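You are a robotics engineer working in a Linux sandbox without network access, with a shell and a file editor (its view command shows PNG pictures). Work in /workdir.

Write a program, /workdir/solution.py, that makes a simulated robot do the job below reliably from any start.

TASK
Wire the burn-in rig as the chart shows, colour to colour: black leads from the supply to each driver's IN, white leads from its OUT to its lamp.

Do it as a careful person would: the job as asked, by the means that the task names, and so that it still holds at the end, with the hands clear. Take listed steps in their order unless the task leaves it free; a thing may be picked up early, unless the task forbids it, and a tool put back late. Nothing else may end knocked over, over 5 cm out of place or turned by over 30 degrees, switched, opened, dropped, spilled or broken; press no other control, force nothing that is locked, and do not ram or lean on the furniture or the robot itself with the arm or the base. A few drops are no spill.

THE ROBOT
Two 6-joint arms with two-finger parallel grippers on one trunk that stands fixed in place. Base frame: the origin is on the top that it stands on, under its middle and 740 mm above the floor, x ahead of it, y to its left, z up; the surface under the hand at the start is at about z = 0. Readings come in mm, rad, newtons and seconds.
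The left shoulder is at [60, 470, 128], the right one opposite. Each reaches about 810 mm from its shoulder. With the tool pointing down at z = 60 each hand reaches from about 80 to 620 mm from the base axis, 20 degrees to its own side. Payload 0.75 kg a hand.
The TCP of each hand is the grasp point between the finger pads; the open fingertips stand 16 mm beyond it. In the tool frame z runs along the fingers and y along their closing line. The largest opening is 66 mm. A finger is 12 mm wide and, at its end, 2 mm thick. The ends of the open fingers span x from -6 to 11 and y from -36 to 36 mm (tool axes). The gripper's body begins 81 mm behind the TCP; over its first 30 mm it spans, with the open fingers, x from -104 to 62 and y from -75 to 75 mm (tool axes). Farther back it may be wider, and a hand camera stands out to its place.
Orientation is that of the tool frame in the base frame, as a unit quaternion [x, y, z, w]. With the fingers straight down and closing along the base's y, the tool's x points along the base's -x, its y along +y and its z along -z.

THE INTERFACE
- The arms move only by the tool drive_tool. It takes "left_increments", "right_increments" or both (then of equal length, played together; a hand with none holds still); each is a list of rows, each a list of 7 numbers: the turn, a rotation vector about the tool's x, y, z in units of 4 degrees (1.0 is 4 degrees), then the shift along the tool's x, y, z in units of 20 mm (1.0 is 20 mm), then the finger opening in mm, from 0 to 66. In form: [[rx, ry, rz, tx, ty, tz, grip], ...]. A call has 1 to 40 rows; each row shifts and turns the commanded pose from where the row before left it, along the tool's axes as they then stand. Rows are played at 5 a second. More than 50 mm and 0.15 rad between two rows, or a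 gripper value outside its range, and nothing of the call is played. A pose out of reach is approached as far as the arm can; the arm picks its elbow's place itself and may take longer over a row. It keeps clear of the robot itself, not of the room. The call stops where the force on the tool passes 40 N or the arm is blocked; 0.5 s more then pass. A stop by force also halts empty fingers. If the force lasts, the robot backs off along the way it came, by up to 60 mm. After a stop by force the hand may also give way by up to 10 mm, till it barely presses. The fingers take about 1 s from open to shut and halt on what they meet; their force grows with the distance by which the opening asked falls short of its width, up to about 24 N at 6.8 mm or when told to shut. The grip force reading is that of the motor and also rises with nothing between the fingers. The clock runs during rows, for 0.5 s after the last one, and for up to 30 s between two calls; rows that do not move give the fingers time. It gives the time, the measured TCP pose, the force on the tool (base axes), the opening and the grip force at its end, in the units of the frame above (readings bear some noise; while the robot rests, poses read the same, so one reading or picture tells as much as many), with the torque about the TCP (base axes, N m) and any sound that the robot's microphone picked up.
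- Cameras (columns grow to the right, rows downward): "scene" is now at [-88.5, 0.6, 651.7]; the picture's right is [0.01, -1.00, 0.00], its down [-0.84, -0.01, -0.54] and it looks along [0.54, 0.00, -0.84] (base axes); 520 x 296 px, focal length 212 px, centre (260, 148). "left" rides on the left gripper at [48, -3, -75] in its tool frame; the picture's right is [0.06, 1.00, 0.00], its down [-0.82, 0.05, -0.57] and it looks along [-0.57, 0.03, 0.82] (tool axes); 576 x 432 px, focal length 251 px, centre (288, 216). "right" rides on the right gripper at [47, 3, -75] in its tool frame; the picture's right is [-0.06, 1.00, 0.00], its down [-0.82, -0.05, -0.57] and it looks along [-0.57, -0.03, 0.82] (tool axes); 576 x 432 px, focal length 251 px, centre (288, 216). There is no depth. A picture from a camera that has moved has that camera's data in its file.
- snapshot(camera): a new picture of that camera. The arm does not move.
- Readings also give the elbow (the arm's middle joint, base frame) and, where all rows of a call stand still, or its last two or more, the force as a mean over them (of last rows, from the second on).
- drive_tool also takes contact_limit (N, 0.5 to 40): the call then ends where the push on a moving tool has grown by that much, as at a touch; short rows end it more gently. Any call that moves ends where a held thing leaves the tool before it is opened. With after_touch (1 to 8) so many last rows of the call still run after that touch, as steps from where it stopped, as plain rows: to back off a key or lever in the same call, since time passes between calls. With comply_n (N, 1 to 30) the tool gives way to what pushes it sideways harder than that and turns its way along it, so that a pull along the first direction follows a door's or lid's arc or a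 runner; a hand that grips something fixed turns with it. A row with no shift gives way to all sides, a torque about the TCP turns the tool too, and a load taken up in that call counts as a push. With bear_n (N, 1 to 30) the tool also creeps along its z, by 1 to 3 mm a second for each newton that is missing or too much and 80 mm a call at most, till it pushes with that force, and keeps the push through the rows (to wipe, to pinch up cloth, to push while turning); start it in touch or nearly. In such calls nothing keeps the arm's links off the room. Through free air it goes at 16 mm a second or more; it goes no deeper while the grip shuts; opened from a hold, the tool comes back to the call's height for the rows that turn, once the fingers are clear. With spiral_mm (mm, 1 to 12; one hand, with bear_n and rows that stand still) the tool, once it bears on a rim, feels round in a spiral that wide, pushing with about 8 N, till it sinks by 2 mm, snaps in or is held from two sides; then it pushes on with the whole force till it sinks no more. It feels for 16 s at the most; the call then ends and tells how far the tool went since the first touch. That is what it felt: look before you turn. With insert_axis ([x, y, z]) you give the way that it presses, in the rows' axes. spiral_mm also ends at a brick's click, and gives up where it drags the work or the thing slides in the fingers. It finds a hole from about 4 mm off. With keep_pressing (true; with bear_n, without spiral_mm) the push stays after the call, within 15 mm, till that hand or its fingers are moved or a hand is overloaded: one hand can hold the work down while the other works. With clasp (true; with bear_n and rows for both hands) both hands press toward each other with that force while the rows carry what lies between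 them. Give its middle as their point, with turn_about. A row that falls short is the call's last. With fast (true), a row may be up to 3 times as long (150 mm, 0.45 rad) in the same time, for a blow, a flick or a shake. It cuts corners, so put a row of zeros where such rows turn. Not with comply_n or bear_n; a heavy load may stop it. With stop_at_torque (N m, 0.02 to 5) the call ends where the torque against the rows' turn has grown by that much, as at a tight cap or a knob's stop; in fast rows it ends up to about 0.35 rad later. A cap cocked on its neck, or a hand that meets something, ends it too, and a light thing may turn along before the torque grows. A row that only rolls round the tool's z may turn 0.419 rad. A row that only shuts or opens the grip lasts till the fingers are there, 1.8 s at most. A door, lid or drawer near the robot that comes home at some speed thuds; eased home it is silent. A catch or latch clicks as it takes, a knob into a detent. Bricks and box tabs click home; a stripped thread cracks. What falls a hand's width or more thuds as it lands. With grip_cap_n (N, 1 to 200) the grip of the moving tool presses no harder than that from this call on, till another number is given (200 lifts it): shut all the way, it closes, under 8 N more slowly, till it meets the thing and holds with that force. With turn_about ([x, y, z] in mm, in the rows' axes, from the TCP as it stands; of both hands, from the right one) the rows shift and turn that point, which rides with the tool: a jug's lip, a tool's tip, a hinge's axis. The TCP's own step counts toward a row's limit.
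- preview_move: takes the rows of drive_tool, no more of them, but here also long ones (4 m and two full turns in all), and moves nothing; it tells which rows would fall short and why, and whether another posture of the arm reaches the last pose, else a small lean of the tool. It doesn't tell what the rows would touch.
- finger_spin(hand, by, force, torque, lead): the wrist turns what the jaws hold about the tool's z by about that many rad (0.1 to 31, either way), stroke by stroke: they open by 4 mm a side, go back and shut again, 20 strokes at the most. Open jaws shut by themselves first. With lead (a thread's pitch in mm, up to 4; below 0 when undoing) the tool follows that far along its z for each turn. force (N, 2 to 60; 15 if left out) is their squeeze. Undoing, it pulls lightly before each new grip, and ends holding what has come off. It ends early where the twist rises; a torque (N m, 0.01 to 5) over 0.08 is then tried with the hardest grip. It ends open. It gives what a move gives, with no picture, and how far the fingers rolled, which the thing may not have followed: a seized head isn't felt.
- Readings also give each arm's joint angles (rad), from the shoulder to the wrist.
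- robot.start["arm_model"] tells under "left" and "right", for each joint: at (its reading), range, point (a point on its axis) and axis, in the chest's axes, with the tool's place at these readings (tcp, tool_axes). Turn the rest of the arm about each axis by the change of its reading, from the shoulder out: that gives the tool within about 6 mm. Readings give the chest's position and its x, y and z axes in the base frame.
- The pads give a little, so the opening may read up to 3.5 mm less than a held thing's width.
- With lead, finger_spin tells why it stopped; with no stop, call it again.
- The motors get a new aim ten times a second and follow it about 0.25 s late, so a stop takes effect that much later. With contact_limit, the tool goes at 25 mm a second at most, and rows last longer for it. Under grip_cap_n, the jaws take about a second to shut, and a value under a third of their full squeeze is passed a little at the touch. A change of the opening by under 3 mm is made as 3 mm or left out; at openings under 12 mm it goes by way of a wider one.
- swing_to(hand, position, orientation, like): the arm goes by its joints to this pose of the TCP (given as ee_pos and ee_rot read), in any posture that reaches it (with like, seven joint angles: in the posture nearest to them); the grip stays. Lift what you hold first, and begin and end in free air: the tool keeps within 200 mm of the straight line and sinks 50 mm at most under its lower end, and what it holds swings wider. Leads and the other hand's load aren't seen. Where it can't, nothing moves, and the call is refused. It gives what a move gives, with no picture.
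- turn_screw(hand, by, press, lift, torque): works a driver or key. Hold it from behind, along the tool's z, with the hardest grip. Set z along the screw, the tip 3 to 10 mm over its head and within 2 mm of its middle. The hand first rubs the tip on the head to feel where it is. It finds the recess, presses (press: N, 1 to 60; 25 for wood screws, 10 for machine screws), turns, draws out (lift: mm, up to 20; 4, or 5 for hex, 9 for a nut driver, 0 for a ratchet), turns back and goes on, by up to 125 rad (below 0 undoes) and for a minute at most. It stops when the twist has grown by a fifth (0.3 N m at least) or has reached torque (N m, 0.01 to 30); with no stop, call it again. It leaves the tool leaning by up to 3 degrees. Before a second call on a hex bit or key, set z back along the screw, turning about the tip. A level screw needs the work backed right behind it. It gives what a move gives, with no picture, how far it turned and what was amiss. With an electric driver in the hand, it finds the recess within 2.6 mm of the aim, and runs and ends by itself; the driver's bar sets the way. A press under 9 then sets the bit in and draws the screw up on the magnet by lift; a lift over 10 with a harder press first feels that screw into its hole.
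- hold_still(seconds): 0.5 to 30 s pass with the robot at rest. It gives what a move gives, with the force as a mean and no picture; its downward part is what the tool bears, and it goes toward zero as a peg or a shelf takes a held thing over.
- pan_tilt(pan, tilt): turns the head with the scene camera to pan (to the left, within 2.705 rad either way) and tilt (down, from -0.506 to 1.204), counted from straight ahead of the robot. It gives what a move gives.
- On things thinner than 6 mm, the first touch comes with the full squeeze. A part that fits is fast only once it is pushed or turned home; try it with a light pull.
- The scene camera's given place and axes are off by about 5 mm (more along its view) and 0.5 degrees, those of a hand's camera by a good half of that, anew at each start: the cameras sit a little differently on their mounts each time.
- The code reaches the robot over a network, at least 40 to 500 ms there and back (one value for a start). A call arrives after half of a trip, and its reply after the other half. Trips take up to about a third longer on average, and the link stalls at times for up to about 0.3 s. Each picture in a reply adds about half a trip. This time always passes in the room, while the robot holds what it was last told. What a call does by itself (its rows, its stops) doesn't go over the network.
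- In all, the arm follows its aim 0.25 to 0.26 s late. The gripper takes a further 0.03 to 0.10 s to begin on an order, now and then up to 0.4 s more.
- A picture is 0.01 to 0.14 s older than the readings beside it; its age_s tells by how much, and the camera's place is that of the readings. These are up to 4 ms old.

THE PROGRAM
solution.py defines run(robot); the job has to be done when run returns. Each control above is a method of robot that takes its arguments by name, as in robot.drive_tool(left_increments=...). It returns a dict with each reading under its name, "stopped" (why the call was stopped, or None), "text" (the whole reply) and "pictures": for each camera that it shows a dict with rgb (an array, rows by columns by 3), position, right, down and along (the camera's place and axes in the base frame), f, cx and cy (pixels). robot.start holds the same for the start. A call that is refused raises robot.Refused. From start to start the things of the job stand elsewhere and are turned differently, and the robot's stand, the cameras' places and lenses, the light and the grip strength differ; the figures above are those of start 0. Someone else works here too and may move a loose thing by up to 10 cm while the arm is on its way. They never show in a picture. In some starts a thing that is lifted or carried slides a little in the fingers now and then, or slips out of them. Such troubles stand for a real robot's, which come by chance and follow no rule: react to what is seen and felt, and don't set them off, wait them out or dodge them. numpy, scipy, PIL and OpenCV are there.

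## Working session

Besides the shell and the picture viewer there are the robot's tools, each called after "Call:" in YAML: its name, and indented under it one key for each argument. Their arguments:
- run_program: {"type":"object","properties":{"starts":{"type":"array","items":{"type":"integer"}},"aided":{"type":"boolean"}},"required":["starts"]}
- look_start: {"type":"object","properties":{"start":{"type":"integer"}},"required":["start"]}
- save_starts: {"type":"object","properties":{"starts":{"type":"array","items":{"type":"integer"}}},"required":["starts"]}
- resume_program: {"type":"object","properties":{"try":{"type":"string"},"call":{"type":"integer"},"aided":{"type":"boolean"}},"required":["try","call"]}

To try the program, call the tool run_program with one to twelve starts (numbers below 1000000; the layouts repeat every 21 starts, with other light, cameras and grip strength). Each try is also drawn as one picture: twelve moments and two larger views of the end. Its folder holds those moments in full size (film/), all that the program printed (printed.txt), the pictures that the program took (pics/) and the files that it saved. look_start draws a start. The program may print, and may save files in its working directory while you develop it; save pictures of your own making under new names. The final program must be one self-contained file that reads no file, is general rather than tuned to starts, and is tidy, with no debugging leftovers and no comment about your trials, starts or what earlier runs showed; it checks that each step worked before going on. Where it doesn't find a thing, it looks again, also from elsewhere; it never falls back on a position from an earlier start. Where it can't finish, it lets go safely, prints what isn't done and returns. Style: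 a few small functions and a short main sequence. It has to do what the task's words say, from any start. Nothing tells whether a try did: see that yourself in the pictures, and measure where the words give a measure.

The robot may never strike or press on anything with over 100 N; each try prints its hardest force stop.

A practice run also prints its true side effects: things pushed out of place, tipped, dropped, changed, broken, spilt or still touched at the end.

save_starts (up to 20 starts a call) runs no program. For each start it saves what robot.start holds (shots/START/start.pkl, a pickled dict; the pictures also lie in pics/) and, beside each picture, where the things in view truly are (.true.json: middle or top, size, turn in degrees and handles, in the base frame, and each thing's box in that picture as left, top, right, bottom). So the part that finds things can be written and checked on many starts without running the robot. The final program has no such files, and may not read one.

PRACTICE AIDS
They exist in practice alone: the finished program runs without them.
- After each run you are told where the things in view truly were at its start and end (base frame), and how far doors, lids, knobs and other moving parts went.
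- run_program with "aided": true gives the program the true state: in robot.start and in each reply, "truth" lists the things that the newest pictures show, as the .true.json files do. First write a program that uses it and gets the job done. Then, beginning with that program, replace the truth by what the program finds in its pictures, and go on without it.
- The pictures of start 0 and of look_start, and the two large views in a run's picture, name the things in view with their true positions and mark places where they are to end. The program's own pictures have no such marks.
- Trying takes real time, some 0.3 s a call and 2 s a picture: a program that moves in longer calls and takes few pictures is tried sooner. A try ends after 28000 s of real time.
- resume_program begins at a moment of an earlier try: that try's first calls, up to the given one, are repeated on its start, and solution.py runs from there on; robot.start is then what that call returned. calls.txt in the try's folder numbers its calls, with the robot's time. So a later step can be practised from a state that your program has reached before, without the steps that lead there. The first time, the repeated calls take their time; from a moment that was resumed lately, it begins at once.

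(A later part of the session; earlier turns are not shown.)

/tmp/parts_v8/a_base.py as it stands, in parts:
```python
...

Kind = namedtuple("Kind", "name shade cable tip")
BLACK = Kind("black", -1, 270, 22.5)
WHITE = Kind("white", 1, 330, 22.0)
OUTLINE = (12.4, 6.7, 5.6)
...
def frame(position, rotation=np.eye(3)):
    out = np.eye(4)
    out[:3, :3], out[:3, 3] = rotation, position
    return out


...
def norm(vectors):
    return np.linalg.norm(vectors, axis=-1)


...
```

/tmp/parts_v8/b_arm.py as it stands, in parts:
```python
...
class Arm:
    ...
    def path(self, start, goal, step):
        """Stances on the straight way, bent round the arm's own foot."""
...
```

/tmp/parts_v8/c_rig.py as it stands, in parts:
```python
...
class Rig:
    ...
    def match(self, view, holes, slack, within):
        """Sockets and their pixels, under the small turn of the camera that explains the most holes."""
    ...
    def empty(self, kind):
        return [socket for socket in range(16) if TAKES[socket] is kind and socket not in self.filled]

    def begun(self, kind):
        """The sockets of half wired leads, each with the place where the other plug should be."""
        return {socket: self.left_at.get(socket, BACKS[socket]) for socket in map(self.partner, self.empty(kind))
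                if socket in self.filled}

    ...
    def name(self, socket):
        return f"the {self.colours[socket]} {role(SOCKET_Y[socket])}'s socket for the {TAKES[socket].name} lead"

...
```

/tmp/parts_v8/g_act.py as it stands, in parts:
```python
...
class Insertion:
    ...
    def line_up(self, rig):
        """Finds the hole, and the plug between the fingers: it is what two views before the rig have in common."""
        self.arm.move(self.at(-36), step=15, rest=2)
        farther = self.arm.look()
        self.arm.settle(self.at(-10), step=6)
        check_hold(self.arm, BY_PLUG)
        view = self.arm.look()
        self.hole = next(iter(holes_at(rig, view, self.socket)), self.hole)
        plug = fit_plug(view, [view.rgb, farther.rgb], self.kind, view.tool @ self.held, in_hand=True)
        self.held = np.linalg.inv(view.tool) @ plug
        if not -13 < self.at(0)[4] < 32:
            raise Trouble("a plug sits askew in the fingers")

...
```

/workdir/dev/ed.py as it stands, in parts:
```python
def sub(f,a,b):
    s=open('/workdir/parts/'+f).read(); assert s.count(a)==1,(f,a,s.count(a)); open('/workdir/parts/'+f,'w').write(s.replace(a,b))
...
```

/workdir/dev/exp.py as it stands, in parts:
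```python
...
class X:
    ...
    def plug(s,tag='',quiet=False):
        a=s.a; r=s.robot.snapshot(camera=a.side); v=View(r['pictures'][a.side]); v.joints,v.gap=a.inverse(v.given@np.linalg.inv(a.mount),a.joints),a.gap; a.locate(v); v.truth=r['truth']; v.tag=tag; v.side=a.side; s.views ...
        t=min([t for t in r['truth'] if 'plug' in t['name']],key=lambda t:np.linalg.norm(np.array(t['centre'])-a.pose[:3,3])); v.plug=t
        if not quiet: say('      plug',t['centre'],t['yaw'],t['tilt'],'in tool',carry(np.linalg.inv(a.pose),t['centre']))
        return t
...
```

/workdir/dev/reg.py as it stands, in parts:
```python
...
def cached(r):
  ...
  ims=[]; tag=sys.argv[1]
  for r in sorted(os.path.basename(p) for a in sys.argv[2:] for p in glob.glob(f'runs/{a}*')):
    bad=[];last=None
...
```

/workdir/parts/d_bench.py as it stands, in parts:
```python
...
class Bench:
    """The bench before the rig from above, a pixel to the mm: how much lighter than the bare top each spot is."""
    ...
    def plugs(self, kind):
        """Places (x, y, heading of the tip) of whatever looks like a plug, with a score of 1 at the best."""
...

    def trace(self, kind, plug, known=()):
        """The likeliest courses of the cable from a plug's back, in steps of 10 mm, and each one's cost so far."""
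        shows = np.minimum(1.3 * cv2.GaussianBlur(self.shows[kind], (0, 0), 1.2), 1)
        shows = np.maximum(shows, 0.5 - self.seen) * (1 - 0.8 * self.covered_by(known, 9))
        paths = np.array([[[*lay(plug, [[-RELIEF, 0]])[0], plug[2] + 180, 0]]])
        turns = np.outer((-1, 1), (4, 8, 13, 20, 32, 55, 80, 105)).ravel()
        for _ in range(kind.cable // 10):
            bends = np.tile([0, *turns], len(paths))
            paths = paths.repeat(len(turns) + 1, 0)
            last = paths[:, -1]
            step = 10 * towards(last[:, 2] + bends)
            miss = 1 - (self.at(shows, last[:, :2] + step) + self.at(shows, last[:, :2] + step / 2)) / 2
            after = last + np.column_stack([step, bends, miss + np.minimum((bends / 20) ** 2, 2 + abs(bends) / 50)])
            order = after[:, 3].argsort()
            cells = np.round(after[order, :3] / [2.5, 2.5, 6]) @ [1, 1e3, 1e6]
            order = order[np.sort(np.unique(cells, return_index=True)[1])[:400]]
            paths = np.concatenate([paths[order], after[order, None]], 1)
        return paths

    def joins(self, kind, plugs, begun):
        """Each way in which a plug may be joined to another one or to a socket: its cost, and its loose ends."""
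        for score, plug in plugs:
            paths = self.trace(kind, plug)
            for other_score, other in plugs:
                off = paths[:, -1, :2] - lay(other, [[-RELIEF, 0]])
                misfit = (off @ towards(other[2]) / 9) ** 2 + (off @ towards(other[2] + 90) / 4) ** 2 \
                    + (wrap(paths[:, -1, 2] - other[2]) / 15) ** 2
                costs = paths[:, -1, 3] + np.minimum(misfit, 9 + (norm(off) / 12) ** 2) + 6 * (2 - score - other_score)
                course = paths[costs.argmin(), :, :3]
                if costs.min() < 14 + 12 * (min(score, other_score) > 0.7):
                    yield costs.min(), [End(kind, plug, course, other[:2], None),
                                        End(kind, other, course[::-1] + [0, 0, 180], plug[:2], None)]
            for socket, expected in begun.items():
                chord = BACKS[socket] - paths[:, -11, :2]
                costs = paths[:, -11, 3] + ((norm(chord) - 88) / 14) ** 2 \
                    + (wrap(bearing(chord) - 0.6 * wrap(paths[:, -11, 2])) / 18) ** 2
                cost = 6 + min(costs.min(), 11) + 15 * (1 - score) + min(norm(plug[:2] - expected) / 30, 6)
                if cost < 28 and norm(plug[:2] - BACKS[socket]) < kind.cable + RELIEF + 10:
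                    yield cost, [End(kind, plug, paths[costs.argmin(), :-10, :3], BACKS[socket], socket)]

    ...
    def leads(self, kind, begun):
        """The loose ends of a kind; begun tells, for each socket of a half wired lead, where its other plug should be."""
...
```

```bash
cd /workdir && cat > dev/t32.py <<'E'
from reg import *
import textwrap
old=open('/tmp/parts_v8/d_bench.py').read(); old=textwrap.dedent(old[old.index('    def trace'):old.index('    def joins')])
G=dict(Bench.trace.__globals__); exec(old,G); traces=[G['trace'],Bench.trace]
for r in sorted(os.path.basename(p) for a in sys.argv[1:] for p in glob.glob(f'runs/{a}*')):
    bad=[]
    for n,b,rig in cached(r):
        for k in(BLACK,WHITE):
            if rig.empty(k):
                P=b.plugs(k); b.plugs=lambda k:P; res=[]
                for t in traces:
                    Bench.trace=t; res.append(b.leads(k,rig.begun(k)))
                del b.plugs
                for e in res[0]:
                    m=[o for o in res[1] if norm(o.plug[:2]-e.plug[:2])<3 and norm(o.far-e.far)<5 and len(o.course)==len(e.course) and norm(o.course[:,:2]-e.course[:,:2]).max()<15]
                    if not m: bad.append(f'{n}{k.name[0]}'); break
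    print(r,*bad,flush=True)
E
(python3 dev/t32.py 037_start50 037_start51 037_start54 037_start55 037_start57 037_start59 > /tmp/ra.txt 2>&1 &) ; time python3 dev/t32.py 037_start6 037_start7 036_start61; sleep 30; cat /tmp/ra.txt
```

```text
036_start61
037_start60
037_start63
037_start64
037_start67
037_start74
037_start50
037_start51
037_start54
037_start55
037_start57
037_start59
real	4m53.485s
user	4m50.250s
sys	0m0.555s
```

```bash
cd /workdir && python3 - <<'E'
import glob,re,numpy as np
rows=[]
for f in sorted(glob.glob('runs/03[3-7]_*/detail.txt')):
    for c in open(f).read().split('== cycle ')[1:]:
        j=[l for l in c.split('\n') if l.startswith('  job')]
        if not j or 'shift' in j[-1]: continue
        m=re.search(r'held ([\d.]+) off \[(.*?)\]',c)
        if not m: continue
        off=np.array(m.group(2).split(),float); ih=re.findall(r'-> \[(.*?)\] pitch (-?\d+)',c); pr=re.findall(r'press (\w+) (-?[\d.]+)',c)
        if ih: rows.append((float(ih[0][0].split()[2]),off[2],f.split('/')[1],c.split()[0],j[-1].split()[2],ih[0][1],pr,'40 N' in c))
z=np.array([r[0] for r in rows]); print(len(rows),np.percentile(z,[0,1,5,25,50,75,95,99,100]))
for r in sorted(rows,key=lambda r:-r[0])[:14]: print(r)
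print('fails')
for r in rows:
    if not r[6] or r[6][0][0]!='True': print(r)
E
```

```text
540 [ 7.5    7.9    8.6    9.9   10.9   11.7   13.505 15.122 22.3  ]
(22.3, np.float64(8.8), '037_start59', '15', 'black', '5', [], True)
(17.5, np.float64(5.3), '036_start61', '16', 'black', '2', [('True', '10.7')], False)
(16.1, np.float64(5.1), '036_start48', '21', 'white', '1', [('True', '9.4')], False)
(15.5, np.float64(1.7), '037_start54', '11', 'black', '1', [('True', '9.6')], False)
(15.3, np.float64(3.0), '037_start63', '11', 'black', '1', [('True', '10.2')], False)
(15.2, np.float64(2.9), '037_start52', '3', 'black', '1', [('True', '10.4')], False)
(15.0, np.float64(4.6), '037_start54', '17', 'white', '-0', [('True', '9.4')], False)
(14.7, np.float64(3.1), '033_start21', '5', 'black', '1', [('True', '10.2')], False)
(14.6, np.float64(0.2), '036_start61', '17', 'black', '2', [('True', '9.9')], False)
(14.4, np.float64(3.4), '037_start74', '14', 'black', '1', [('True', '9.4')], False)
(14.3, np.float64(2.1), '036_start46', '10', 'black', '2', [('True', '9.8')], False)
(14.3, np.float64(0.6), '037_start51', '5', 'black', '1', [('True', '10.4')], False)
(14.2, np.float64(2.5), '033_start29', '8', 'black', '1', [('True', '10.5')], False)
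(14.2, np.float64(2.3), '036_start42', '3', 'black', '-0', [('True', '9.6')], False)
fails
(9.3, np.float64(0.4), '033_start23', '21', 'white', '-1', [('False', '6.8'), ('True', '8.3')], False)
(7.7, np.float64(-0.9), '033_start23', '24', 'white', '-2', [('False', '7.9'), ('True', '9.0')], False)
(9.8, np.float64(-0.3), '033_start35', '19', 'white', '-1', [('False', '5.1'), ('False', '2.7')], False)
(9.0, np.float64(-1.1), '033_start35', '22', 'white', '1', [('False', '-1.0'), ('True', '8.3')], False)
(10.0, np.float64(-0.1), '036_start42', '15', 'white', '1', [('False', '1.8'), ('False', '2.1')], False)
(8.6, np.float64(-0.3), '036_start48', '18', 'white', '-2', [('False', '5.8'), ('True', '8.2')], False)
(10.6, np.float64(0.6), '036_start58', '22', 'white', '-1', [('False', '2.2'), ('True', '9.2')], False)
(12.1, np.float64(-0.1), '036_start61', '20', 'black', '2', [('False', '6.4'), ('True', '9.9')], False)
(22.3, np.float64(8.8), '037_start59', '15', 'black', '5', [], True)
(9.3, np.float64(-2.1), '037_start64', '18', 'white', '1', [('False', '7.3'), ('False', '-0.5')], False)
```

```bash
cd /workdir && python3 - <<'E'
import glob,re,numpy as np
np.set_printoptions(precision=2,suppress=True,linewidth=200)
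R={'white':[],'black':[]}
V=lambda s:np.array(s.split(),float)
for f in sorted(glob.glob('runs/03[3-7]_*/fine.txt')):
    for c in open(f).read().split('== cycle ')[1:]:
        j=[l for l in c.split('\n') if l.startswith('  job')]
        if not j or 'shift' in j[-1] or 'in hand' not in c: continue
        kind=j[-1].split()[2]; y=int(re.search(r'-> (-?\d+)',j[-1]).group(1))
        for part in c.split('   in hand')[1:]:
            m=re.match(r' \[(.*?)\] -> \[(.*?)\] pitch (-?\d+) gap ([\d.]+) hole \[(.*?)\]',part); pr=re.search(r'   press (\w+) (-?[\d.]+)',part)
            if not pr: continue
            pre=part[:pr.start()]; P=[V(x) for x in re.findall(r'press [lr] \[(.*?)\]',pre)]; F=[V(x) for x in re.findall(r'feel [lr] \[(.*?)\]',pre)]
            a,h,hole=V(m.group(1)),V(m.group(2)),V(m.group(5)); last=P[-1]
            if abs(last[5])>5: continue
            felt=float(re.search(r'felt (-?[\d.]+)',pre).group(1))
            R[kind].append([pr.group(1)=='True',last[2]-36-hole[2]-h[2],last[2]-36-hole[2]-a[2],h[2]-a[2],int(m.group(3)),len(P)-1,last[1]-y-hole[1]+h[1],F[-1][2]-36-hole[2]-h[2],felt,h[2],last[4]])
for k,r in R.items():
    r=np.array(r); ok=r[:,0]==1; print(k,len(r),'  ok dz_fit dz_prior fit-prior pitch pushes dy dz_felt felt heldz handpitch'); print(' mean',r[ok].mean(0)); print(' std ',r[ok].std(0)); print(r[~ok])
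    for n in range(1,8): 
        s=ok&(r[:,5]==n)
        if s.any(): print('  pushes',n,s.sum(),r[s].mean(0))
E
```

```text
white 278   ok dz_fit dz_prior fit-prior pitch pushes dy dz_felt felt heldz handpitch
 mean [ 1.    0.27 -0.63 -0.9   0.04  4.26 -0.1   0.22  1.82 10.39  0.35]
 std  [0.   0.61 1.07 0.78 1.31 1.03 0.3  0.75 0.71 1.35 1.26]
[[ 0.   3.2  1.1 -2.1 -1.   7.   0.1  3.7  2.7  9.3 -0.7]
 [ 0.  -0.5 -2.9 -2.4 -2.   7.  -0.2 -0.8  2.2  7.7 -1.3]
 [ 0.  -1.4 -2.3 -0.9 -1.   7.   0.1 -1.8  1.1  9.8 -0.9]
 [ 0.  -1.7 -3.5 -1.8 -4.   4.   0.1 -0.2  0.9  8.  -3.7]
 [ 0.  -2.3 -3.2 -0.9  1.   4.  -1.1 -2.2 -0.7  9.   1.1]
 [ 0.  -1.5 -2.4 -0.9  1.   4.  -0.1 -2.1  1.4 10.   0.5]
 [ 0.  -1.5 -3.  -1.5 -4.   4.   0.  -1.5  1.7  8.5 -4.5]
 [ 0.  -0.2 -2.3 -2.1 -2.   7.  -0.5 -0.5  1.9  8.6 -2.4]
 [ 0.  -0.6 -1.8 -1.2 -1.   4.   0.1 -0.5  0.8 10.6 -0.5]
 [ 0.  -0.1 -2.2 -2.1  1.   7.  -0.1 -0.3  2.1  9.3  1.1]
 [ 0.  -1.6 -1.9 -0.3  2.   4.  -0.3 -2.  -0.4  9.   1.8]]
  pushes 2 4 [ 1.    0.55 -0.72 -1.27  0.75  2.   -0.    0.57  2.95 10.55  0.95]
  pushes 3 60 [ 1.    0.56 -0.16 -0.72  0.07  3.   -0.09  0.53  2.22 10.37  0.4 ]
  pushes 4 104 [ 1.    0.34 -0.59 -0.93 -0.01  4.   -0.12  0.37  1.87 10.27  0.3 ]
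  pushes 5 66 [ 1.    0.05 -0.87 -0.92  0.09  5.   -0.09 -0.12  1.53 10.6   0.38]
  pushes 6 27 [ 1.   -0.06 -1.04 -0.98 -0.04  6.   -0.09 -0.13  1.41 10.7   0.3 ]
  pushes 7 6 [ 1.    0.   -1.3  -1.3  -0.17  7.    0.   -0.6   1.42  9.02  0.15]
black 241   ok dz_fit dz_prior fit-prior pitch pushes dy dz_felt felt heldz handpitch
 mean [ 1.   -0.18 -0.09  0.09  0.76  4.3   0.01 -0.24  2.31 11.43  1.04]
 std  [0.   0.69 0.95 0.59 1.11 0.81 0.3  0.78 0.84 1.4  1.13]
[[ 0.   2.4  3.6  1.2  2.   7.   0.1  2.6  0.9 12.1  2.3]]
  pushes 2 3 [ 1.    0.43  0.63  0.2   1.    2.    0.3   0.53  3.07 10.7   1.13]
  pushes 3 30 [ 1.   -0.15  0.05  0.2   0.6   3.   -0.05 -0.09  2.88 11.2   0.96]
  pushes 4 113 [ 1.   -0.11  0.02  0.13  0.74  4.   -0.   -0.21  2.45 11.63  1.  ]
  pushes 5 83 [ 1.   -0.28 -0.27  0.    0.81  5.    0.01 -0.29  1.96 11.21  1.11]
  pushes 6 9 [ 1.   -0.42 -0.36  0.07  1.    6.    0.21 -0.6   2.03 11.67  1.22]
  pushes 7 2 [ 1.   -0.4  -0.4   0.    1.    7.    0.15 -2.35  1.05 12.5   0.9 ]
```

```bash
cd /workdir && python3 - <<'E'
import sys; sys.path.insert(0,'dev')
from ed import *
sub('a_base.py','''Kind = namedtuple("Kind", "name shade cable tip")
BLACK = Kind("black", -1, 270, 22.5)
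WHITE = Kind("white", 1, 330, 22.0)''','''Kind = namedtuple("Kind", "name shade cable tip looks_nearer")
BLACK = Kind("black", -1, 270, 22.5, 0.0)
WHITE = Kind("white", 1, 330, 22.0, 0.6)''')
sub('g_act.py','''        self.held = np.linalg.inv(view.tool) @ plug
''','''        self.held = frame([0, 0, self.kind.looks_nearer]) @ np.linalg.inv(view.tool) @ plug
''')
E
python3 dev/abs.py 0 10 13 14 2>&1 | tail; rm -rf /tmp/parts_v9; cp -r parts /tmp/parts_v9; python3 dev/mk.py
```

```text
0 22  p p BB BB p' p BB BB WW WW p WW WsW cpu 18
10 20  BB p' BB BB p' BB WW WsW WW WsW cpu 32
13 23  p BB BB p p' BB BB WW WsW WsW p WsW cpu 48
14 26  p p' p' p BB s BB p BB BB WW WW p WsW p WsW cpu 71
1249 lines
```

Call:
run_program:
  starts: [73,94,84,76,77,79,72,75,82,70,95,81]

```text
start 73: the program ran to its end; ended at 2822 s after 1647 calls; force stops 0; side effects: none; picture: runs/038_start73/film.png
truly, at the start (base frame, mm): black lead middle [280.0, 234.0, 3.0]; round plug middle [268.0, 390.0, 6.0], turned 4.0 degrees; round plug middle [289.0, 78.0, 6.0], turned -176.0 degrees; black lead middle [248.0, -141.0, 4.0]; round plug middle [284.0, 10.0, 6.0], turned -6.0 degrees; round plug middle [213.0, -291.0, 6.0], turned 180.0 degrees; black lead middle [353.0, 246.0, 3.0]; round plug middle [336.0, 402.0, 6.0], turned 6.0 degrees; round plug middle [366.0, 91.0, 6.0], turned -174.0 degrees; black lead middle [306.0, -162.0, 3.0]; round plug middle [322.0, -7.0, 6.0], turned -7.0 degrees; round plug middle [287.0, -317.0, 6.0], turned 173.0 degrees; white lead middle [325.0, 369.0, 3.0]; flat plug middle [268.0, 546.0, 6.0], turned 17.0 degrees; flat plug middle [379.0, 191.0, 6.0], turned -163.0 degrees; white lead middle [129.0, -65.0, 3.0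]
truly, at the end (base frame, mm): black lead middle [341.0, 165.0, 19.0]; round plug middle [407.0, 257.0, 36.0], turned -90.0 degrees; round plug middle [407.0, 71.0, 36.0], turned -90.0 degrees; black lead middle [323.0, -45.0, 23.0]; round plug middle [407.0, -13.0, 36.0], turned -90.0 degrees; round plug middle [407.0, -67.0, 36.0], turned -90.0 degrees; black lead middle [325.0, 150.0, 18.0]; round plug middle [407.0, 167.0, 36.0], turned -91.0 degrees; round plug middle [407.0, 113.0, 36.0], turned -90.0 degrees; black lead middle [338.0, -64.0, 24.0]; round plug middle [407.0, 29.0, 36.0], turned -90.0 degrees; white lead middle [334.0, 264.0, 17.0]; flat plug middle [407.0, 369.0, 36.0], turned -90.0 degrees; flat plug middle [407.0, 209.0, 35.0], turned -90.0 degrees; white lead middle [308.0, -235.0, 18.0]; flat plug middle [407.0, -199.0, 36.0], turned -90.0 degrees
All eight leads are plugged in.

start 94: the program ran to its end; ended at 2520 s after 1464 calls; force stops 1, the hardest at 40 N; side effects: none; picture: runs/038_start94/film.png
truly, at the start (base frame, mm): black lead middle [280.0, 234.0, 3.0]; round plug middle [268.0, 390.0, 6.0], turned 4.0 degrees; round plug middle [289.0, 78.0, 6.0], turned -176.0 degrees; black lead middle [248.0, -141.0, 4.0]; round plug middle [284.0, 10.0, 6.0], turned -6.0 degrees; round plug middle [213.0, -291.0, 6.0], turned 180.0 degrees; black lead middle [353.0, 246.0, 3.0]; round plug middle [336.0, 402.0, 6.0], turned 6.0 degrees; round plug middle [366.0, 91.0, 6.0], turned -174.0 degrees; black lead middle [306.0, -162.0, 3.0]; round plug middle [322.0, -7.0, 6.0], turned -7.0 degrees; round plug middle [287.0, -317.0, 6.0], turned 173.0 degrees; white lead middle [325.0, 369.0,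 3.0]; flat plug middle [268.0, 546.0, 6.0], turned 17.0 degrees; flat plug middle [379.0, 191.0, 6.0], turned -163.0 degrees; white lead middle [129.0, -65.0, 3.0]
truly, at the end (base frame, mm): black lead middle [323.0, 146.0, 22.0]; round plug middle [407.0, 167.0, 36.0], turned -90.0 degrees; black lead middle [322.0, -46.0, 24.0]; round plug middle [407.0, -13.0, 36.0], turned -90.0 degrees; round plug middle [407.0, -67.0, 37.0], turned -90.0 degrees; black lead middle [338.0, 164.0, 23.0]; round plug middle [407.0, 257.0, 36.0], turned -90.0 degrees; round plug middle [407.0, 71.0, 36.0], turned -90.0 degrees; black lead middle [338.0, -64.0, 25.0]; round plug middle [407.0, 29.0, 36.0], turned -90.0 degrees; round plug middle [407.0, -157.0, 36.0], turned -90.0 degrees; white lead middle [315.0, 289.0, 17.0]; flat plug middle [407.0, 369.0, 36.0], turned -90.0 degrees; flat plug middle [407.0, 209.0, 35.0], turned -90.0 degrees; white lead middle [308.0, -235.0, 19.0]; flat plug middle [407.0, -269.0, 36.0], turned -90.0 degrees
Looking again: the right arm did not get there: stopped in row 3 (right hand): the force on the tool passed its limit at 40 N (the readings are from after the stop); the commanded pose is now the measured one
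All eight leads are plugged in.

start 84: the program ran to its end; ended at 3213 s after 1872 calls; force stops 0; side effects: none; picture: runs/038_start84/film.png
truly, at the start (base frame, mm): black lead middle [369.0, 313.0, 3.0]; round plug middle [366.0, 469.0, 6.0], turned 0.0 degrees; round plug middle [368.0, 156.0, 6.0], turned -180.0 degrees; black lead middle [337.0, -60.0, 3.0]; round plug middle [381.0, 89.0, 6.0], turned -17.0 degrees; round plug middle [289.0, -209.0, 6.0], turned 163.0 degrees; black lead middle [315.0, 214.0, 3.0]; round plug middle [347.0, 367.0, 6.0], turned -12.0 degrees; round plug middle [281.0, 61.0, 6.0], turned 168.0 degrees; black lead middle [395.0, -129.0, 3.0]; round plug middle [394.0, 27.0, 6.0], turned 0.0 degrees; round plug middle [393.0, -285.0, 6.0], turned 180.0 degrees; white lead middle [80.0, 152.0, 3.0]; flat plug middle [39.0, 333.0, 6.0], turned 12.0 degrees; flat plug middle [115.0, -31.0, 6.0], turned -167.0 degrees; white lead middle [142.0, -76.0, 4.0]
truly, at the end (base frame, mm): black lead middle [338.0, 164.0, 22.0]; round plug middle [407.0, 71.0, 35.0], turned -90.0 degrees; black lead middle [337.0, -63.0, 27.0]; round plug middle [407.0, 29.0, 36.0], turned -90.0 degrees; round plug middle [407.0, -157.0, 36.0], turned -90.0 degrees; black lead middle [323.0, 144.0, 20.0]; black lead middle [323.0, -45.0, 19.0]; round plug middle [407.0, -13.0, 36.0], turned -90.0 degrees; round plug middle [407.0, -67.0, 36.0], turned -90.0 degrees; white lead middle [315.0, 289.0, 19.0]; flat plug middle [407.0, 209.0, 36.0], turned -90.0 degrees; white lead middle [308.0, -234.0, 19.0]; white lead middle [314.0, 376.0, 18.0]; flat plug middle [406.0, 453.0, 36.0], turned -91.0 degrees; white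 lead middle [330.0, -229.0, 22.0]; flat plug middle [407.0, -109.0, 36.0], turned -90.0 degrees
<string>:80: RuntimeWarning: invalid value encountered in divide
All eight leads are plugged in.

start 76: the program ran to its end; ended at 2500 s after 1607 calls; force stops 0; side effects: none; picture: runs/038_start76/film.png
truly, at the start (base frame, mm): black lead middle [283.0, 294.0, 3.0]; round plug middle [271.0, 450.0, 6.0], turned 4.0 degrees; round plug middle [292.0, 138.0, 6.0], turned -176.0 degrees; black lead middle [247.0, -88.0, 3.0]; round plug middle [273.0, 66.0, 6.0], turned -10.0 degrees; round plug middle [218.0, -241.0, 6.0], turned 170.0 degrees; black lead middle [387.0, 167.0, 3.0]; round plug middle [362.0, 321.0, 6.0], turned 9.0 degrees; round plug middle [410.0, 12.0, 6.0], turned -171.0 degrees; black lead middle [326.0, -209.0, 3.0]; round plug middle [352.0, -55.0, 6.0], turned -10.0 degrees; round plug middle [298.0, -363.0, 6.0], turned 170.0 degrees; white lead middle [160.0, 242.0, 3.0]; flat plug middle [199.0, 424.0, 6.0], turned -13.0 degrees; flat plug middle [117.0, 61.0, 6.0], turned 167.0 degrees; white lead middle [122.0, -62.0, 4.0]
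truly, at the end (base frame, mm): black lead middle [337.0, 164.0, 27.0]; round plug middle [407.0, 257.0, 36.0], turned -90.0 degrees; round plug middle [407.0, 71.0, 36.0], turned -90.0 degrees; black lead middle [322.0, -44.0, 23.0]; round plug middle [407.0, -13.0, 36.0], turned -90.0 degrees; round plug middle [407.0, -67.0, 36.0], turned -90.0 degrees; black lead middle [329.0, 142.0, 21.0]; round plug middle [407.0, 113.0, 36.0], turned -90.0 degrees; round plug middle [407.0, 167.0, 36.0], turned -90.0 degrees; black lead middle [338.0, -64.0, 24.0]; round plug middle [407.0, 29.0, 36.0], turned -90.0 degrees; round plug middle [406.0, -157.0, 36.0], turned -89.0 degrees; white lead middle [314.0, 289.0, 21.0]; flat plug middle [407.0, 369.0, 36.0], turned -90.0 degrees; flat plug middle [407.0, 209.0, 35.0], turned -90.0 degrees; white lead middle [309.0, -235.0, 18.0]
All eight leads are plugged in.

start 77: the program ran to its end; ended at 3037 s after 1968 calls; force stops 0; side effects: none; picture: runs/038_start77/film.png
truly, at the start (base frame, mm): black lead middle [386.0, 151.0, 3.0]; round plug middle [383.0, 307.0, 6.0], turned 1.0 degrees; round plug middle [387.0, -5.0, 6.0], turned -179.0 degrees; black lead middle [361.0, -237.0, 3.0]; round plug middle [359.0, -81.0, 6.0], turned 0.0 degrees; round plug middle [361.0, -394.0, 7.0], turned -178.0 degrees; black lead middle [329.0, 210.0, 3.0]; round plug middle [283.0, 359.0, 6.0], turned 16.0 degrees; round plug middle [372.0, 59.0, 6.0], turned -164.0 degrees; black lead middle [368.0, -304.0, 3.0]; round plug middle [409.0, -154.0, 6.0], turned -15.0 degrees; round plug middle [325.0, -454.0, 6.0], turned 165.0 degrees; white lead middle [149.0, 69.0, 3.0]; flat plug middle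 [192.0, 249.0, 6.0], turned -12.0 degrees; flat plug middle [104.0, -111.0, 6.0], turned 172.0 degrees; white lead middle [237.0, -162.0, 3.0]
truly, at the end (base frame, mm): black lead middle [337.0, 64.0, 27.0]; round plug middle [407.0, 157.0, 36.0], turned -90.0 degrees; round plug middle [407.0, -29.0, 36.0], turned -91.0 degrees; black lead middle [338.0, -165.0, 23.0]; round plug middle [407.0, -71.0, 36.0], turned -89.0 degrees; round plug middle [407.0, -257.0, 36.0], turned -90.0 degrees; black lead middle [324.0, 46.0, 19.0]; round plug middle [407.0, 67.0, 36.0], turned -90.0 degrees; round plug middle [407.0, 13.0, 36.0], turned -90.0 degrees; black lead middle [323.0, -146.0, 22.0]; round plug middle [407.0, -113.0, 36.0], turned -90.0 degrees; round plug middle [407.0, -167.0, 36.0], turned -90.0 degrees; white lead middle [314.0, 276.0, 18.0]; flat plug middle [407.0, 353.0, 36.0], turned -90.0 degrees; flat plug middle [407.0, 199.0, 36.0], turned -90.0 degrees; white lead middle [308.0, -335.0, 17.0]
All eight leads are plugged in.

start 79: the program ran to its end; ended at 3381 s after 1879 calls; force stops 0; side effects: none; picture: runs/038_start79/film.png
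truly, at the start (base frame, mm): black lead middle [336.0, 196.0, 4.0]; round plug middle [285.0, 343.0, 6.0], turned 11.0 degrees; round plug middle [400.0, 54.0, 6.0], turned -157.0 degrees; black lead middle [371.0, -181.0, 3.0]; round plug middle [386.0, -25.0, 6.0], turned -5.0 degrees; round plug middle [366.0, -336.0, 8.0], turned -172.0 degrees; black lead middle [360.0, 169.0, 3.0]; round plug middle [367.0, 319.0, 6.0], turned 15.0 degrees; round plug middle [341.0, 18.0, 6.0], turned -172.0 degrees; black lead middle [338.0, -294.0, 3.0]; round plug middle [365.0, -141.0, 6.0], turned -13.0 degrees; round plug middle [336.0, -450.0, 7.0], turned -174.0 degrees; white lead middle [146.0, 198.0, 3.0]; flat plug middle [188.0, 375.0, 6.0], turned -2.0 degrees; flat plug middle [106.0, 21.0, 6.0], turned -175.0 degrees; white lead middle [258.0, -217.0, 3.0]
truly, at the end (base frame, mm): black lead middle [335.0, 64.0, 28.0]; round plug middle [407.0, 157.0, 36.0], turned 17.0 degrees; round plug middle [407.0, -29.0, 36.0], turned -96.0 degrees; black lead middle [341.0, -166.0, 17.0]; round plug middle [407.0, -71.0, 35.0], turned -89.0 degrees; round plug middle [407.0, -257.0, 36.0], turned -90.0 degrees; black lead middle [324.0, 50.0, 20.0]; round plug middle [407.0, 67.0, 36.0], turned -91.0 degrees; round plug middle [407.0, 13.0, 36.0], turned -90.0 degrees; black lead middle [329.0, -136.0, 23.0]; round plug middle [407.0, -113.0, 36.0], turned -90.0 degrees; round plug middle [407.0, -167.0, 36.0], turned -90.0 degrees; white lead middle [314.0, 276.0, 19.0]; flat plug middle [407.0, 353.0, 36.0], turned -90.0 degrees; flat plug middle [407.0, 199.0, 37.0], turned -90.0 degrees; white lead middle [308.0, -335.0, 19.0]
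Looking again: the plug does not go into the red driver's socket for the black lead
All eight leads are plugged in.

start 72: the program ran to its end; ended at 2587 s after 1569 calls; force stops 0; side effects: none; picture: runs/038_start72/film.png
truly, at the start (base frame, mm): black lead middle [394.0, 320.0, 3.0]; round plug middle [405.0, 476.0, 6.0], turned -5.0 degrees; round plug middle [380.0, 165.0, 6.0], turned 175.0 degrees; black lead middle [335.0, -198.0, 4.0]; round plug middle [388.0, -57.0, 6.0], turned -1.0 degrees; round plug middle [268.0, -335.0, 6.0], turned 168.0 degrees; black lead middle [279.0, 228.0, 3.0]; round plug middle [255.0, 383.0, 6.0], turned 10.0 degrees; round plug middle [299.0, 73.0, 6.0], turned -172.0 degrees; black lead middle [336.0, -94.0, 3.0]; round plug middle [355.0, 58.0, 6.0], turned -20.0 degrees; round plug middle [353.0, -248.0, 7.0], turned -170.0 degrees; white lead middle [147.0, 197.0, 3.0]; flat plug middle [184.0, 379.0, 6.0], turned -12.0 degrees; flat plug middle [106.0, 15.0, 6.0], turned 168.0 degrees; white lead middle [289.0, -242.0, 3.0]
truly, at the end (base frame, mm): black lead middle [323.0, 147.0, 19.0]; round plug middle [407.0, 167.0, 35.0], turned -90.0 degrees; round plug middle [407.0, 113.0, 36.0], turned -89.0 degrees; black lead middle [342.0, -66.0, 18.0]; round plug middle [407.0, 29.0, 36.0], turned -90.0 degrees; round plug middle [407.0, -157.0, 36.0], turned -90.0 degrees; black lead middle [337.0, 164.0, 26.0]; round plug middle [407.0, 257.0, 36.0], turned -90.0 degrees; round plug middle [406.0, 71.0, 36.0], turned -91.0 degrees; black lead middle [329.0, -32.0, 25.0]; round plug middle [407.0, -67.0, 36.0], turned -90.0 degrees; round plug middle [407.0, -13.0, 37.0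], turned -91.0 degrees; white lead middle [314.0, 287.0, 20.0]; flat plug middle [407.0, 369.0, 36.0], turned -90.0 degrees; flat plug middle [407.0, 209.0, 35.0], turned -90.0 degrees; white lead middle [309.0, -234.0, 18.0]
All eight leads are plugged in.

start 75: the program ran to its end; ended at 2961 s after 1663 calls; force stops 0; side effects: none; picture: runs/038_start75/film.png
truly, at the start (base frame, mm): black lead middle [400.0, 157.0, 3.0]; round plug middle [389.0, 313.0, 6.0], turned 4.0 degrees; round plug middle [412.0, 1.0, 6.0], turned -176.0 degrees; black lead middle [323.0, -89.0, 3.0]; round plug middle [274.0, 59.0, 6.0], turned 15.0 degrees; round plug middle [374.0, -237.0, 6.0], turned -163.0 degrees; black lead middle [400.0, 305.0, 3.0]; round plug middle [384.0, 461.0, 6.0], turned 5.0 degrees; round plug middle [412.0, 150.0, 6.0], turned -175.0 degrees; black lead middle [324.0, -209.0, 5.0]; round plug middle [356.0, -57.0, 6.0], turned -6.0 degrees; round plug middle [279.0, -358.0, 6.0], turned 168.0 degrees; white lead middle [183.0, 333.0, 3.0]; flat plug middle [200.0, 518.0, 6.0], turned -6.0 degrees; flat plug middle [163.0, 148.0, 6.0], turned 174.0 degrees; white lead middle [161.0, -113.0, 3.0]
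truly, at the end (base frame, mm): black lead middle [324.0, 146.0, 19.0]; round plug middle [407.0, 167.0, 36.0], turned -90.0 degrees; round plug middle [407.0, 113.0, 36.0], turned -90.0 degrees; black lead middle [339.0, -64.0, 22.0]; round plug middle [407.0, 29.0, 36.0], turned -90.0 degrees; round plug middle [407.0, -157.0, 36.0], turned -90.0 degrees; black lead middle [337.0, 163.0, 26.0]; round plug middle [407.0, 257.0, 36.0], turned -90.0 degrees; round plug middle [407.0, 71.0, 36.0], turned -90.0 degrees; black lead middle [323.0, -46.0, 23.0]; round plug middle [407.0, -13.0, 36.0], turned -90.0 degrees; round plug middle [407.0, -67.0, 36.0], turned -90.0 degrees; white lead middle [314.0, 376.0, 19.0]; flat plug middle [407.0, 453.0, 36.0], turned -90.0 degrees; flat plug middle [407.0, 299.0, 36.0], turned -90.0 degrees; white lead middle [334.0, -204.0, 18.0]
All eight leads are plugged in.

start 82: the program ran to its end; ended at 3585 s after 1999 calls; force stops 0; side effects: none; picture: runs/038_start82/film.png
truly, at the start (base frame, mm): black lead middle [378.0, 224.0, 4.0]; round plug middle [383.0, 380.0, 8.0], turned -2.0 degrees; round plug middle [371.0, 68.0, 6.0], turned 179.0 degrees; black lead middle [281.0, -78.0, 3.0]; round plug middle [284.0, 78.0, 6.0], turned -2.0 degrees; round plug middle [275.0, -234.0, 6.0], turned 178.0 degrees; black lead middle [345.0, 302.0, 3.0]; round plug middle [363.0, 457.0, 6.0], turned -10.0 degrees; round plug middle [327.0, 147.0, 6.0], turned 174.0 degrees; black lead middle [314.0, -184.0, 3.0]; round plug middle [297.0, -29.0, 6.0], turned 6.0 degrees; round plug middle [327.0, -340.0, 6.0], turned -174.0 degrees; white lead middle [172.0, 308.0, 3.0]; flat plug middle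 [203.0, 492.0, 6.0], turned -10.0 degrees; flat plug middle [138.0, 125.0, 6.0], turned 170.0 degrees; white lead middle [221.0, -253.0, 3.0]
truly, at the end (base frame, mm): black lead middle [322.0, 137.0, 23.0]; round plug middle [407.0, 167.0, 36.0], turned -90.0 degrees; round plug middle [407.0, 113.0, 36.0], turned -90.0 degrees; black lead middle [336.0, -65.0, 26.0]; round plug middle [407.0, -157.0, 36.0], turned -90.0 degrees; round plug middle [407.0, 29.0, 36.0], turned -90.0 degrees; black lead middle [337.0, 164.0, 23.0]; round plug middle [407.0, 257.0, 35.0], turned -90.0 degrees; round plug middle [407.0, 71.0, 36.0], turned -90.0 degrees; black lead middle [324.0, -47.0, 19.0]; round plug middle [407.0, -13.0, 36.0], turned -90.0 degrees; round plug middle [407.0, -67.0, 36.0], turned -90.0 degrees; white lead middle [314.0, 289.0, 19.0]; flat plug middle [407.0, 369.0, 36.0], turned -90.0 degrees; flat plug middle [407.0, 209.0, 36.0], turned -90.0 degrees; white lead middle [308.0, -235.0, 19.0]
Looking again: the left hand holds 0.0 mm and not 14
All eight leads are plugged in.

start 70: the program ran to its end; ended at 2487 s after 1536 calls; force stops 0; side effects: none; picture: runs/038_start70/film.png
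truly, at the start (base frame, mm): black lead middle [387.0, 241.0, 3.0]; round plug middle [395.0, 397.0, 6.0], turned -3.0 degrees; round plug middle [377.0, 85.0, 6.0], turned 177.0 degrees; black lead middle [284.0, -258.0, 4.0]; round plug middle [293.0, -102.0, 6.0], turned -1.0 degrees; round plug middle [278.0, -414.0, 6.0], turned -176.0 degrees; black lead middle [346.0, 59.0, 3.0]; round plug middle [309.0, 211.0, 6.0], turned 13.0 degrees; round plug middle [380.0, -94.0, 6.0], turned -167.0 degrees; black lead middle [267.0, -189.0, 3.0]; round plug middle [274.0, -34.0, 6.0], turned 5.0 degrees; round plug middle [254.0, -343.0, 6.0], turned -176.0 degrees; white lead middle [133.0, 64.0, 3.0]; flat plug middle [83.0, 243.0, 6.0], turned 18.0 degrees; flat plug middle [160.0, -119.0, 6.0], turned -175.0 degrees; white lead middle [133.0, -149.0, 3.0]
truly, at the end (base frame, mm): black lead middle [323.0, 47.0, 24.0]; round plug middle [407.0, 67.0, 36.0], turned -90.0 degrees; round plug middle [407.0, 13.0, 36.0], turned -90.0 degrees; black lead middle [337.0, -165.0, 24.0]; round plug middle [407.0, -71.0, 36.0], turned -89.0 degrees; black lead middle [338.0, 64.0, 24.0]; round plug middle [407.0, 157.0, 35.0], turned -90.0 degrees; round plug middle [407.0, -29.0, 36.0], turned -90.0 degrees; black lead middle [323.0, -144.0, 22.0]; round plug middle [407.0, -167.0, 36.0], turned -90.0 degrees; white lead middle [314.0, 189.0, 20.0]; white lead middle [330.0, -331.0, 27.0]; flat plug middle [407.0, -453.0, 36.0], turned -91.0 degrees; white lead middle [314.0, 276.0, 18.0]; flat plug middle [407.0, 353.0, 36.0], turned -90.0 degrees; flat plug middle [407.0, 199.0, 36.0], turned -90.0 degrees
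All eight leads are plugged in.

start 95: the program ran to its end; ended at 2678 s after 1741 calls; force stops 0; side effects: none; picture: runs/038_start95/film.png
truly, at the start (base frame, mm): black lead middle [359.0, 172.0, 3.0]; round plug middle [359.0, 328.0, 6.0], turned -1.0 degrees; round plug middle [356.0, 15.0, 6.0], turned 179.0 degrees; black lead middle [289.0, -278.0, 3.0]; round plug middle [287.0, -122.0, 6.0], turned 0.0 degrees; round plug middle [289.0, -434.0, 6.0], turned -180.0 degrees; black lead middle [314.0, 129.0, 3.0]; round plug middle [321.0, 285.0, 6.0], turned -3.0 degrees; round plug middle [305.0, -27.0, 6.0], turned 177.0 degrees; black lead middle [383.0, -141.0, 3.0]; round plug middle [400.0, 14.0, 6.0], turned -6.0 degrees; round plug middle [363.0, -296.0, 6.0], turned 171.0 degrees; white lead middle [149.0, 179.0, 3.0]; flat plug middle [145.0, 365.0, 6.0], turned 1.0 degrees; flat plug middle [150.0, -7.0, 6.0], turned -179.0 degrees; white lead middle [187.0, -339.0, 3.0]
truly, at the end (base frame, mm): black lead middle [323.0, 46.0, 21.0]; round plug middle [407.0, 67.0, 35.0], turned -90.0 degrees; round plug middle [407.0, 13.0, 36.0], turned -90.0 degrees; black lead middle [323.0, -144.0, 20.0]; round plug middle [407.0, -113.0, 36.0], turned -90.0 degrees; round plug middle [407.0, -167.0, 36.0], turned -90.0 degrees; black lead middle [338.0, 64.0, 23.0]; round plug middle [407.0, -29.0, 36.0], turned -91.0 degrees; black lead middle [336.0, -164.0, 26.0]; round plug middle [407.0, -71.0, 36.0], turned -89.0 degrees; white lead middle [314.0, 276.0, 17.0]; flat plug middle [407.0, 353.0, 35.0], turned -90.0 degrees; flat plug middle [407.0, 199.0, 35.0], turned -90.0 degrees; white lead middle [309.0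, -334.0, 20.0]; flat plug middle [407.0, -299.0, 36.0], turned -90.0 degrees; flat plug middle [407.0, -369.0, 37.0], turned -90.0 degrees
All eight leads are plugged in.

start 81: the program ran to its end; ended at 3040 s after 1697 calls; force stops 0; side effects: none; picture: runs/038_start81/film.png
truly, at the start (base frame, mm): black lead middle [334.0, 228.0, 3.0]; round plug middle [290.0, 377.0, 6.0], turned 7.0 degrees; round plug middle [377.0, 79.0, 6.0], turned -169.0 degrees; black lead middle [365.0, -235.0, 4.0]; round plug middle [364.0, -81.0, 6.0], turned -8.0 degrees; round plug middle [346.0, -387.0, 6.0], turned 162.0 degrees; black lead middle [306.0, 197.0, 4.0]; round plug middle [338.0, 349.0, 6.0], turned -19.0 degrees; round plug middle [290.0, 42.0, 6.0], turned 175.0 degrees; black lead middle [361.0, -151.0, 3.0]; round plug middle [401.0, -2.0, 6.0], turned -5.0 degrees; round plug middle [326.0, -301.0, 6.0], turned -180.0 degrees; white lead middle [187.0, 317.0, 3.0]; flat plug middle [185.0, 503.0, 6.0], turned 0.0 degrees; flat plug middle [185.0, 131.0, 6.0], turned 180.0 degrees; white lead middle [215.0, -254.0, 3.0]
truly, at the end (base frame, mm): black lead middle [323.0, 146.0, 18.0]; black lead middle [323.0, -47.0, 23.0]; round plug middle [407.0, -13.0, 36.0], turned -90.0 degrees; round plug middle [407.0, -67.0, 36.0], turned -90.0 degrees; black lead middle [336.0, 165.0, 24.0]; round plug middle [407.0, 71.0, 36.0], turned -90.0 degrees; black lead middle [336.0, -65.0, 24.0]; round plug middle [407.0, 29.0, 36.0], turned -91.0 degrees; round plug middle [407.0, -157.0, 36.0], turned 52.0 degrees; white lead middle [314.0, 288.0, 18.0]; flat plug middle [406.0, 209.0, 36.0], turned -90.0 degrees; white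 lead middle [331.0, -230.0, 23.0]; flat plug middle [407.0, -109.0, 36.0], turned -90.0 degrees; flat plug middle [407.0, -353.0, 36.0], turned -90.0 degrees; white lead middle [314.0, 376.0, 17.0]; white lead middle [309.0, -235.0, 19.0]
Looking again: the plug does not go into the blue driver's socket for the black lead
All eight leads are plugged in.
```

```bash
cd /workdir; python3 dev/s.py 038
```

```text
038_start70 c24 f15  p p B p B B B p B B p p B B W W W W p W W p W W 
      24:inspected 16; end real 1378 cpu 148
038_start72 c23 f15  p B B p B B p B B p B Bx(6) W W p W W p W W p W W 
      23:inspected 16; end real 1424 cpu 140
038_start73 c23 f15  B B B B p p p p p B B p p B(7) B W W W Wx W W W W 
      23:inspected 16; end real 1596 cpu 151
038_start75 c25 f15  p p B B B B p p B B p B B W Wx p W W p W p W p W W 
      25:inspected 16; end real 1602 cpu 156
038_start76 c21 f15  p p p B Bx(9) B B B B B B W W p W W p W W W W 
      21:inspected 16; end real 1388 cpu 139
038_start77 c24 f15  p p p p p B B B B p p s B B B B W W W W W W W W 
      24:inspected 16; end real 1642 cpu 171
038_start79 c25 f15  p p p B B p B B(8)x(14)x! B(9) Bx B p p B B W W W W p W W p W W 
      8:the plug does not go into the red driver's socket for the black lead; 25:inspected 16; end real 1743 cpu 170
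038_start81 c24 f15  p p B B B B p p B Bxx! B B B W W p W W p W W p W W 
      10:the plug does not go into the blue driver's socket for the black lead; 24:inspected 16; end real 1615 cpu 154
038_start82 c31 f15  p p p p p p B B B B p p p p! p p s B B p B B W W W W W W p W W 
      14:the left hand holds 0.0 mm and not 14; 31:inspected 16; end real 1830 cpu 197
038_start84 c26 f15  p p B B B B p p p p B B B B W W W(-11)x(-12) W p p W W p p W W 
      26:inspected 16; end real 1648 cpu 159
038_start94 c20 f15  B B B! p p B Bx(6) p Bx(6) B B B W W W(11) W W W W W 
      3:the right arm did not get there: stopped in row 3 (right hand): the force o; 20:inspected 16; end real 1426 cpu 134
038_start95 c27 f15  p p p p B B B B p p p p s B B B B W W W W p W W p W W 
      27:inspected 16; end real 1517 cpu 159
```

```bash
cd /workdir && for s in 72 73 75 76 79 81 84 94; do python3 - $s <<'E'
import sys
s=sys.argv[1]
for c in open(f'runs/038_start{s}/detail.txt').read().split('== cycle ')[1:]:
    if 'press False' in c or '40 N' in c:
        print(s,c.split('\n')[0][:12],*[l[:150] for l in c.split('\n') if l.startswith(('  job','   held','   in hand','   felt','   press','  TROU'))],sep='\n')
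E
done
```

```text
72
12 filled 7 
  job r black plug [-319.7 -168.2  194.6] lean 0.0 -> -63 [-75 -63   0   0]
   held 12.9 off [ 1.1  0.1 -0.  -0.1  0.3 -0.3]
   in hand [-3.1 -0.  11. ] -> [-3.8  0.6 10.4] pitch 1 gap 12.9 hole [ 0.  -0.2  0.7]
   felt 3.6
   press False 6.2 [-2.9, -4.2, -4.3]
   in hand [-3.8  0.6 10.4] -> [-3.7  0.5 11. ] pitch 6 gap 12.9 hole [ 0.  -0.2  0.3]
   felt 3.2
   press True 10.0 [-1.3, 0.1, -3.4]
73
19 filled 11
  job l white plug [-252.    82.2 -165.1] lean 0.0 -> 159 [-75 159   0   0]
   held 12.9 off [-1.1  1.8 -0.1  0.1 -0.2  0. ]
   in hand [-1.4  0.  10.9] -> [ 0.7 -1.2  9.1] pitch 1 gap 12.9 hole [0.  0.4 0.3]
   felt 1.4
   press False 7.5 [3.7, -2.7, -1.7]
   in hand [ 0.7 -1.2  9.1] -> [ 0.9 -1.2  8.8] pitch 1 gap 12.9 hole [0.  0.1 0.1]
   felt 0.8
   press True 8.7 [-0.1, -0.1, -1.0]
75
15 filled 9 
  job r white plug [-196.  -113.3  105. ] lean 0.0 -> -159 [ -75 -159    0    0]
   held 12.8 off [-0.1 -0.9 -0.8 -0.2  0.2  0.1]
   in hand [-2.8 -0.  10.2] -> [-2.2  0.2 10.2] pitch 1 gap 12.8 hole [0.  0.  0.6]
   felt 0.2
   press False 0.3 [5.7, 7.0, 1.2]
   in hand [-2.2  0.2 10.2] -> [-2.1  0.1 10.2] pitch 1 gap 12.8 hole [0.  0.2 0.4]
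   felt 2.5
   press True 8.9 [6.4, 8.1, 4.0]
76
5 filled 1 t
  job l black plug [-324.5  153.8 -190.8] lean 0.0 -> 63 [-75  63   0   0]
   held 12.9 off [ 0.  -0.1  1.4 -0.1 -0.2  0.4]
   in hand [-2.1 -0.  12.4] -> [-2.1 -0.4 10.3] pitch 3 gap 12.9 hole [ 0.   0.2 -0.4]
   felt 2.8
   press False 6.8 [2.3, -2.8, -0.4]
   in hand [-2.1 -0.4 10.3] -> [-1.5 -0.1 10. ] pitch 9 gap 12.9 hole [ 0.   0.3 -0.3]
   felt 2.1
   press True 10.2 [1.2, -1.3, 0.2]
79
8 filled 3 t
  job l black plug [-60.6 323.9  68.1] lean 0.0 -> 117 [-75 117   0   0]
   held 12.9 off [-0.1 -0.6 -2.6 -0.3 -0.1  0.3]
   in hand [-2.6  0.   8.4] -> [-2.1  0.9  8.1] pitch 8 gap 12.9 hole [0.  0.3 0.3]
   felt 1.4
   press False 6.9 [5.2, -6.4, 3.4]
   in hand [-2.1  0.9  8.1] -> [-2.2  0.8  9. ] pitch 14 gap 12.9 hole [ 0.   0.1 -0.5]
   felt 2.0
   press False 7.5 [1.0, -1.9, -2.1]
  TROUBLE in seat : the plug does not go into the red driver's socket for the black lead
79
10 filled 4 
  job l black plug [-83.9 251.5 -82.8] lean 0.0 -> 21 [-75  21   0 -15]
   held 11.0 off [ 0.3  0.7 -2.  -0.6 -0.5  0.2]
   in hand [-2.7 -0.   9. ] -> [-4.2  0.9  9. ] pitch -1 gap 11.0 hole [0.  1.2 0.4]
   felt 1.7
   press False 7.2 [-3.1, 1.0, -4.6]
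   in hand [-4.2  0.9  9. ] -> [-3.6  0.9  9.9] pitch 4 gap 11.0 hole [ 0.   1.  -0.2]
   felt 2.4
   press True 10.6 [6.9, -10.7, 4.2]
81
10 filled 5 
  job r black plug [-136.  -274.2  -97.2] lean 0.0 -> -207 [ -75 -207    0    0]
   held 10.9 off [ 0.1  0.7 -0.9  0.2 -0.2 -0.1]
   in hand [-2.8  0.  10.1] -> [-3.4 -0.3 10.4] pitch -0 gap 10.9 hole [0.  0.3 0.3]
   felt 3.3
   press False 6.9 [-3.6, -2.4, -4.0]
   in hand [-3.4 -0.3 10.4] -> [-3.8 -0.2 12.2] pitch 4 gap 10.9 hole [0.  0.2 0.3]
   felt 4.1
   press False 6.7 [3.2, 3.3, -1.0]
  TROUBLE in seat : the plug does not go into the blue driver's socket for the black lead
84
17 filled 10
  job r white plug [-125.1 -474.6  -48. ] lean 0.0 -> -403 [ -75 -403    0    0]
   held 12.7 off [-0.2 -0.2  0.3  0.   0.1  0.3]
   in hand [-2.   0.  11.3] -> [-1.2 -0.6 10.1] pitch -11 gap 12.7 hole [0. 0. 0.]
   felt 1.8
   press False 5.5 [-0.4, -0.1, -5.1]
   in hand [-1.2 -0.6 10.1] -> [-1.2 -0.7 10.7] pitch -12 gap 12.7 hole [ 0.  -0.   0.4]
   felt 2.8
   press True 8.0 [-5.5, -2.0, -4.2]
94
3 filled 2 t
  job r black plug [-134.2  -40.1   81.4] lean 0.0 -> -63 [-75 -63   0   0]
   held 13.0 off [-0.2 -0.7  1.2  0.4  0.4  0. ]
   in hand [-2.6 -0.  12.2] -> [-2.9 -0.8 13.4] pitch 1 gap 13.0 hole [0.  0.2 0. ]
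   felt 3.1
  TROUBLE in drive : the right arm did not get there: stopped in row 3 (right hand): the force on the tool passed its limit at 40 N (the readings are 
94
7 filled 3 t
  job r black plug [-132.3 -314.   -93.9] lean 0.0 -> -117 [ -75 -117    0    0]
   held 13.0 off [ 0.   1.2  0.9  0.4 -0.6  0.2]
   in hand [-3.3 -0.  14.4] -> [-3.6 -0.8 15.3] pitch -0 gap 13.0 hole [ 0. -0.  0.]
   felt 3.2
   press False 6.1 [7.3, 9.1, 2.3]
   in hand [-3.6 -0.8 15.3] -> [-3.5 -0.8 17.4] pitch 6 gap 13.0 hole [ 0.  -0.1  0.3]
   felt 3.1
   press True 10.7 [-1.7, -2.1, -3.4]
94
9 filled 4 t
  job l black plug [-144.3  158.1   57. ] lean 0.0 -> 207 [-75 207   0   0]
   held 13.0 off [ 0.2  0.3  0.6  0.  -0.1 -0.2]
   in hand [-1.7  0.  14.1] -> [-2.6  0.5 11.4] pitch 1 gap 13.0 hole [ 0.   0.1 -0.2]
   felt 2.2
   press False 7.4 [4.6, -4.0, 3.2]
   in hand [-2.6  0.5 11.4] -> [-1.6  0.1 10.5] pitch 6 gap 13.0 hole [ 0.  -0.2 -0.2]
   felt 2.1
   press True 10.7 [0.5, -0.7, -4.6]
```

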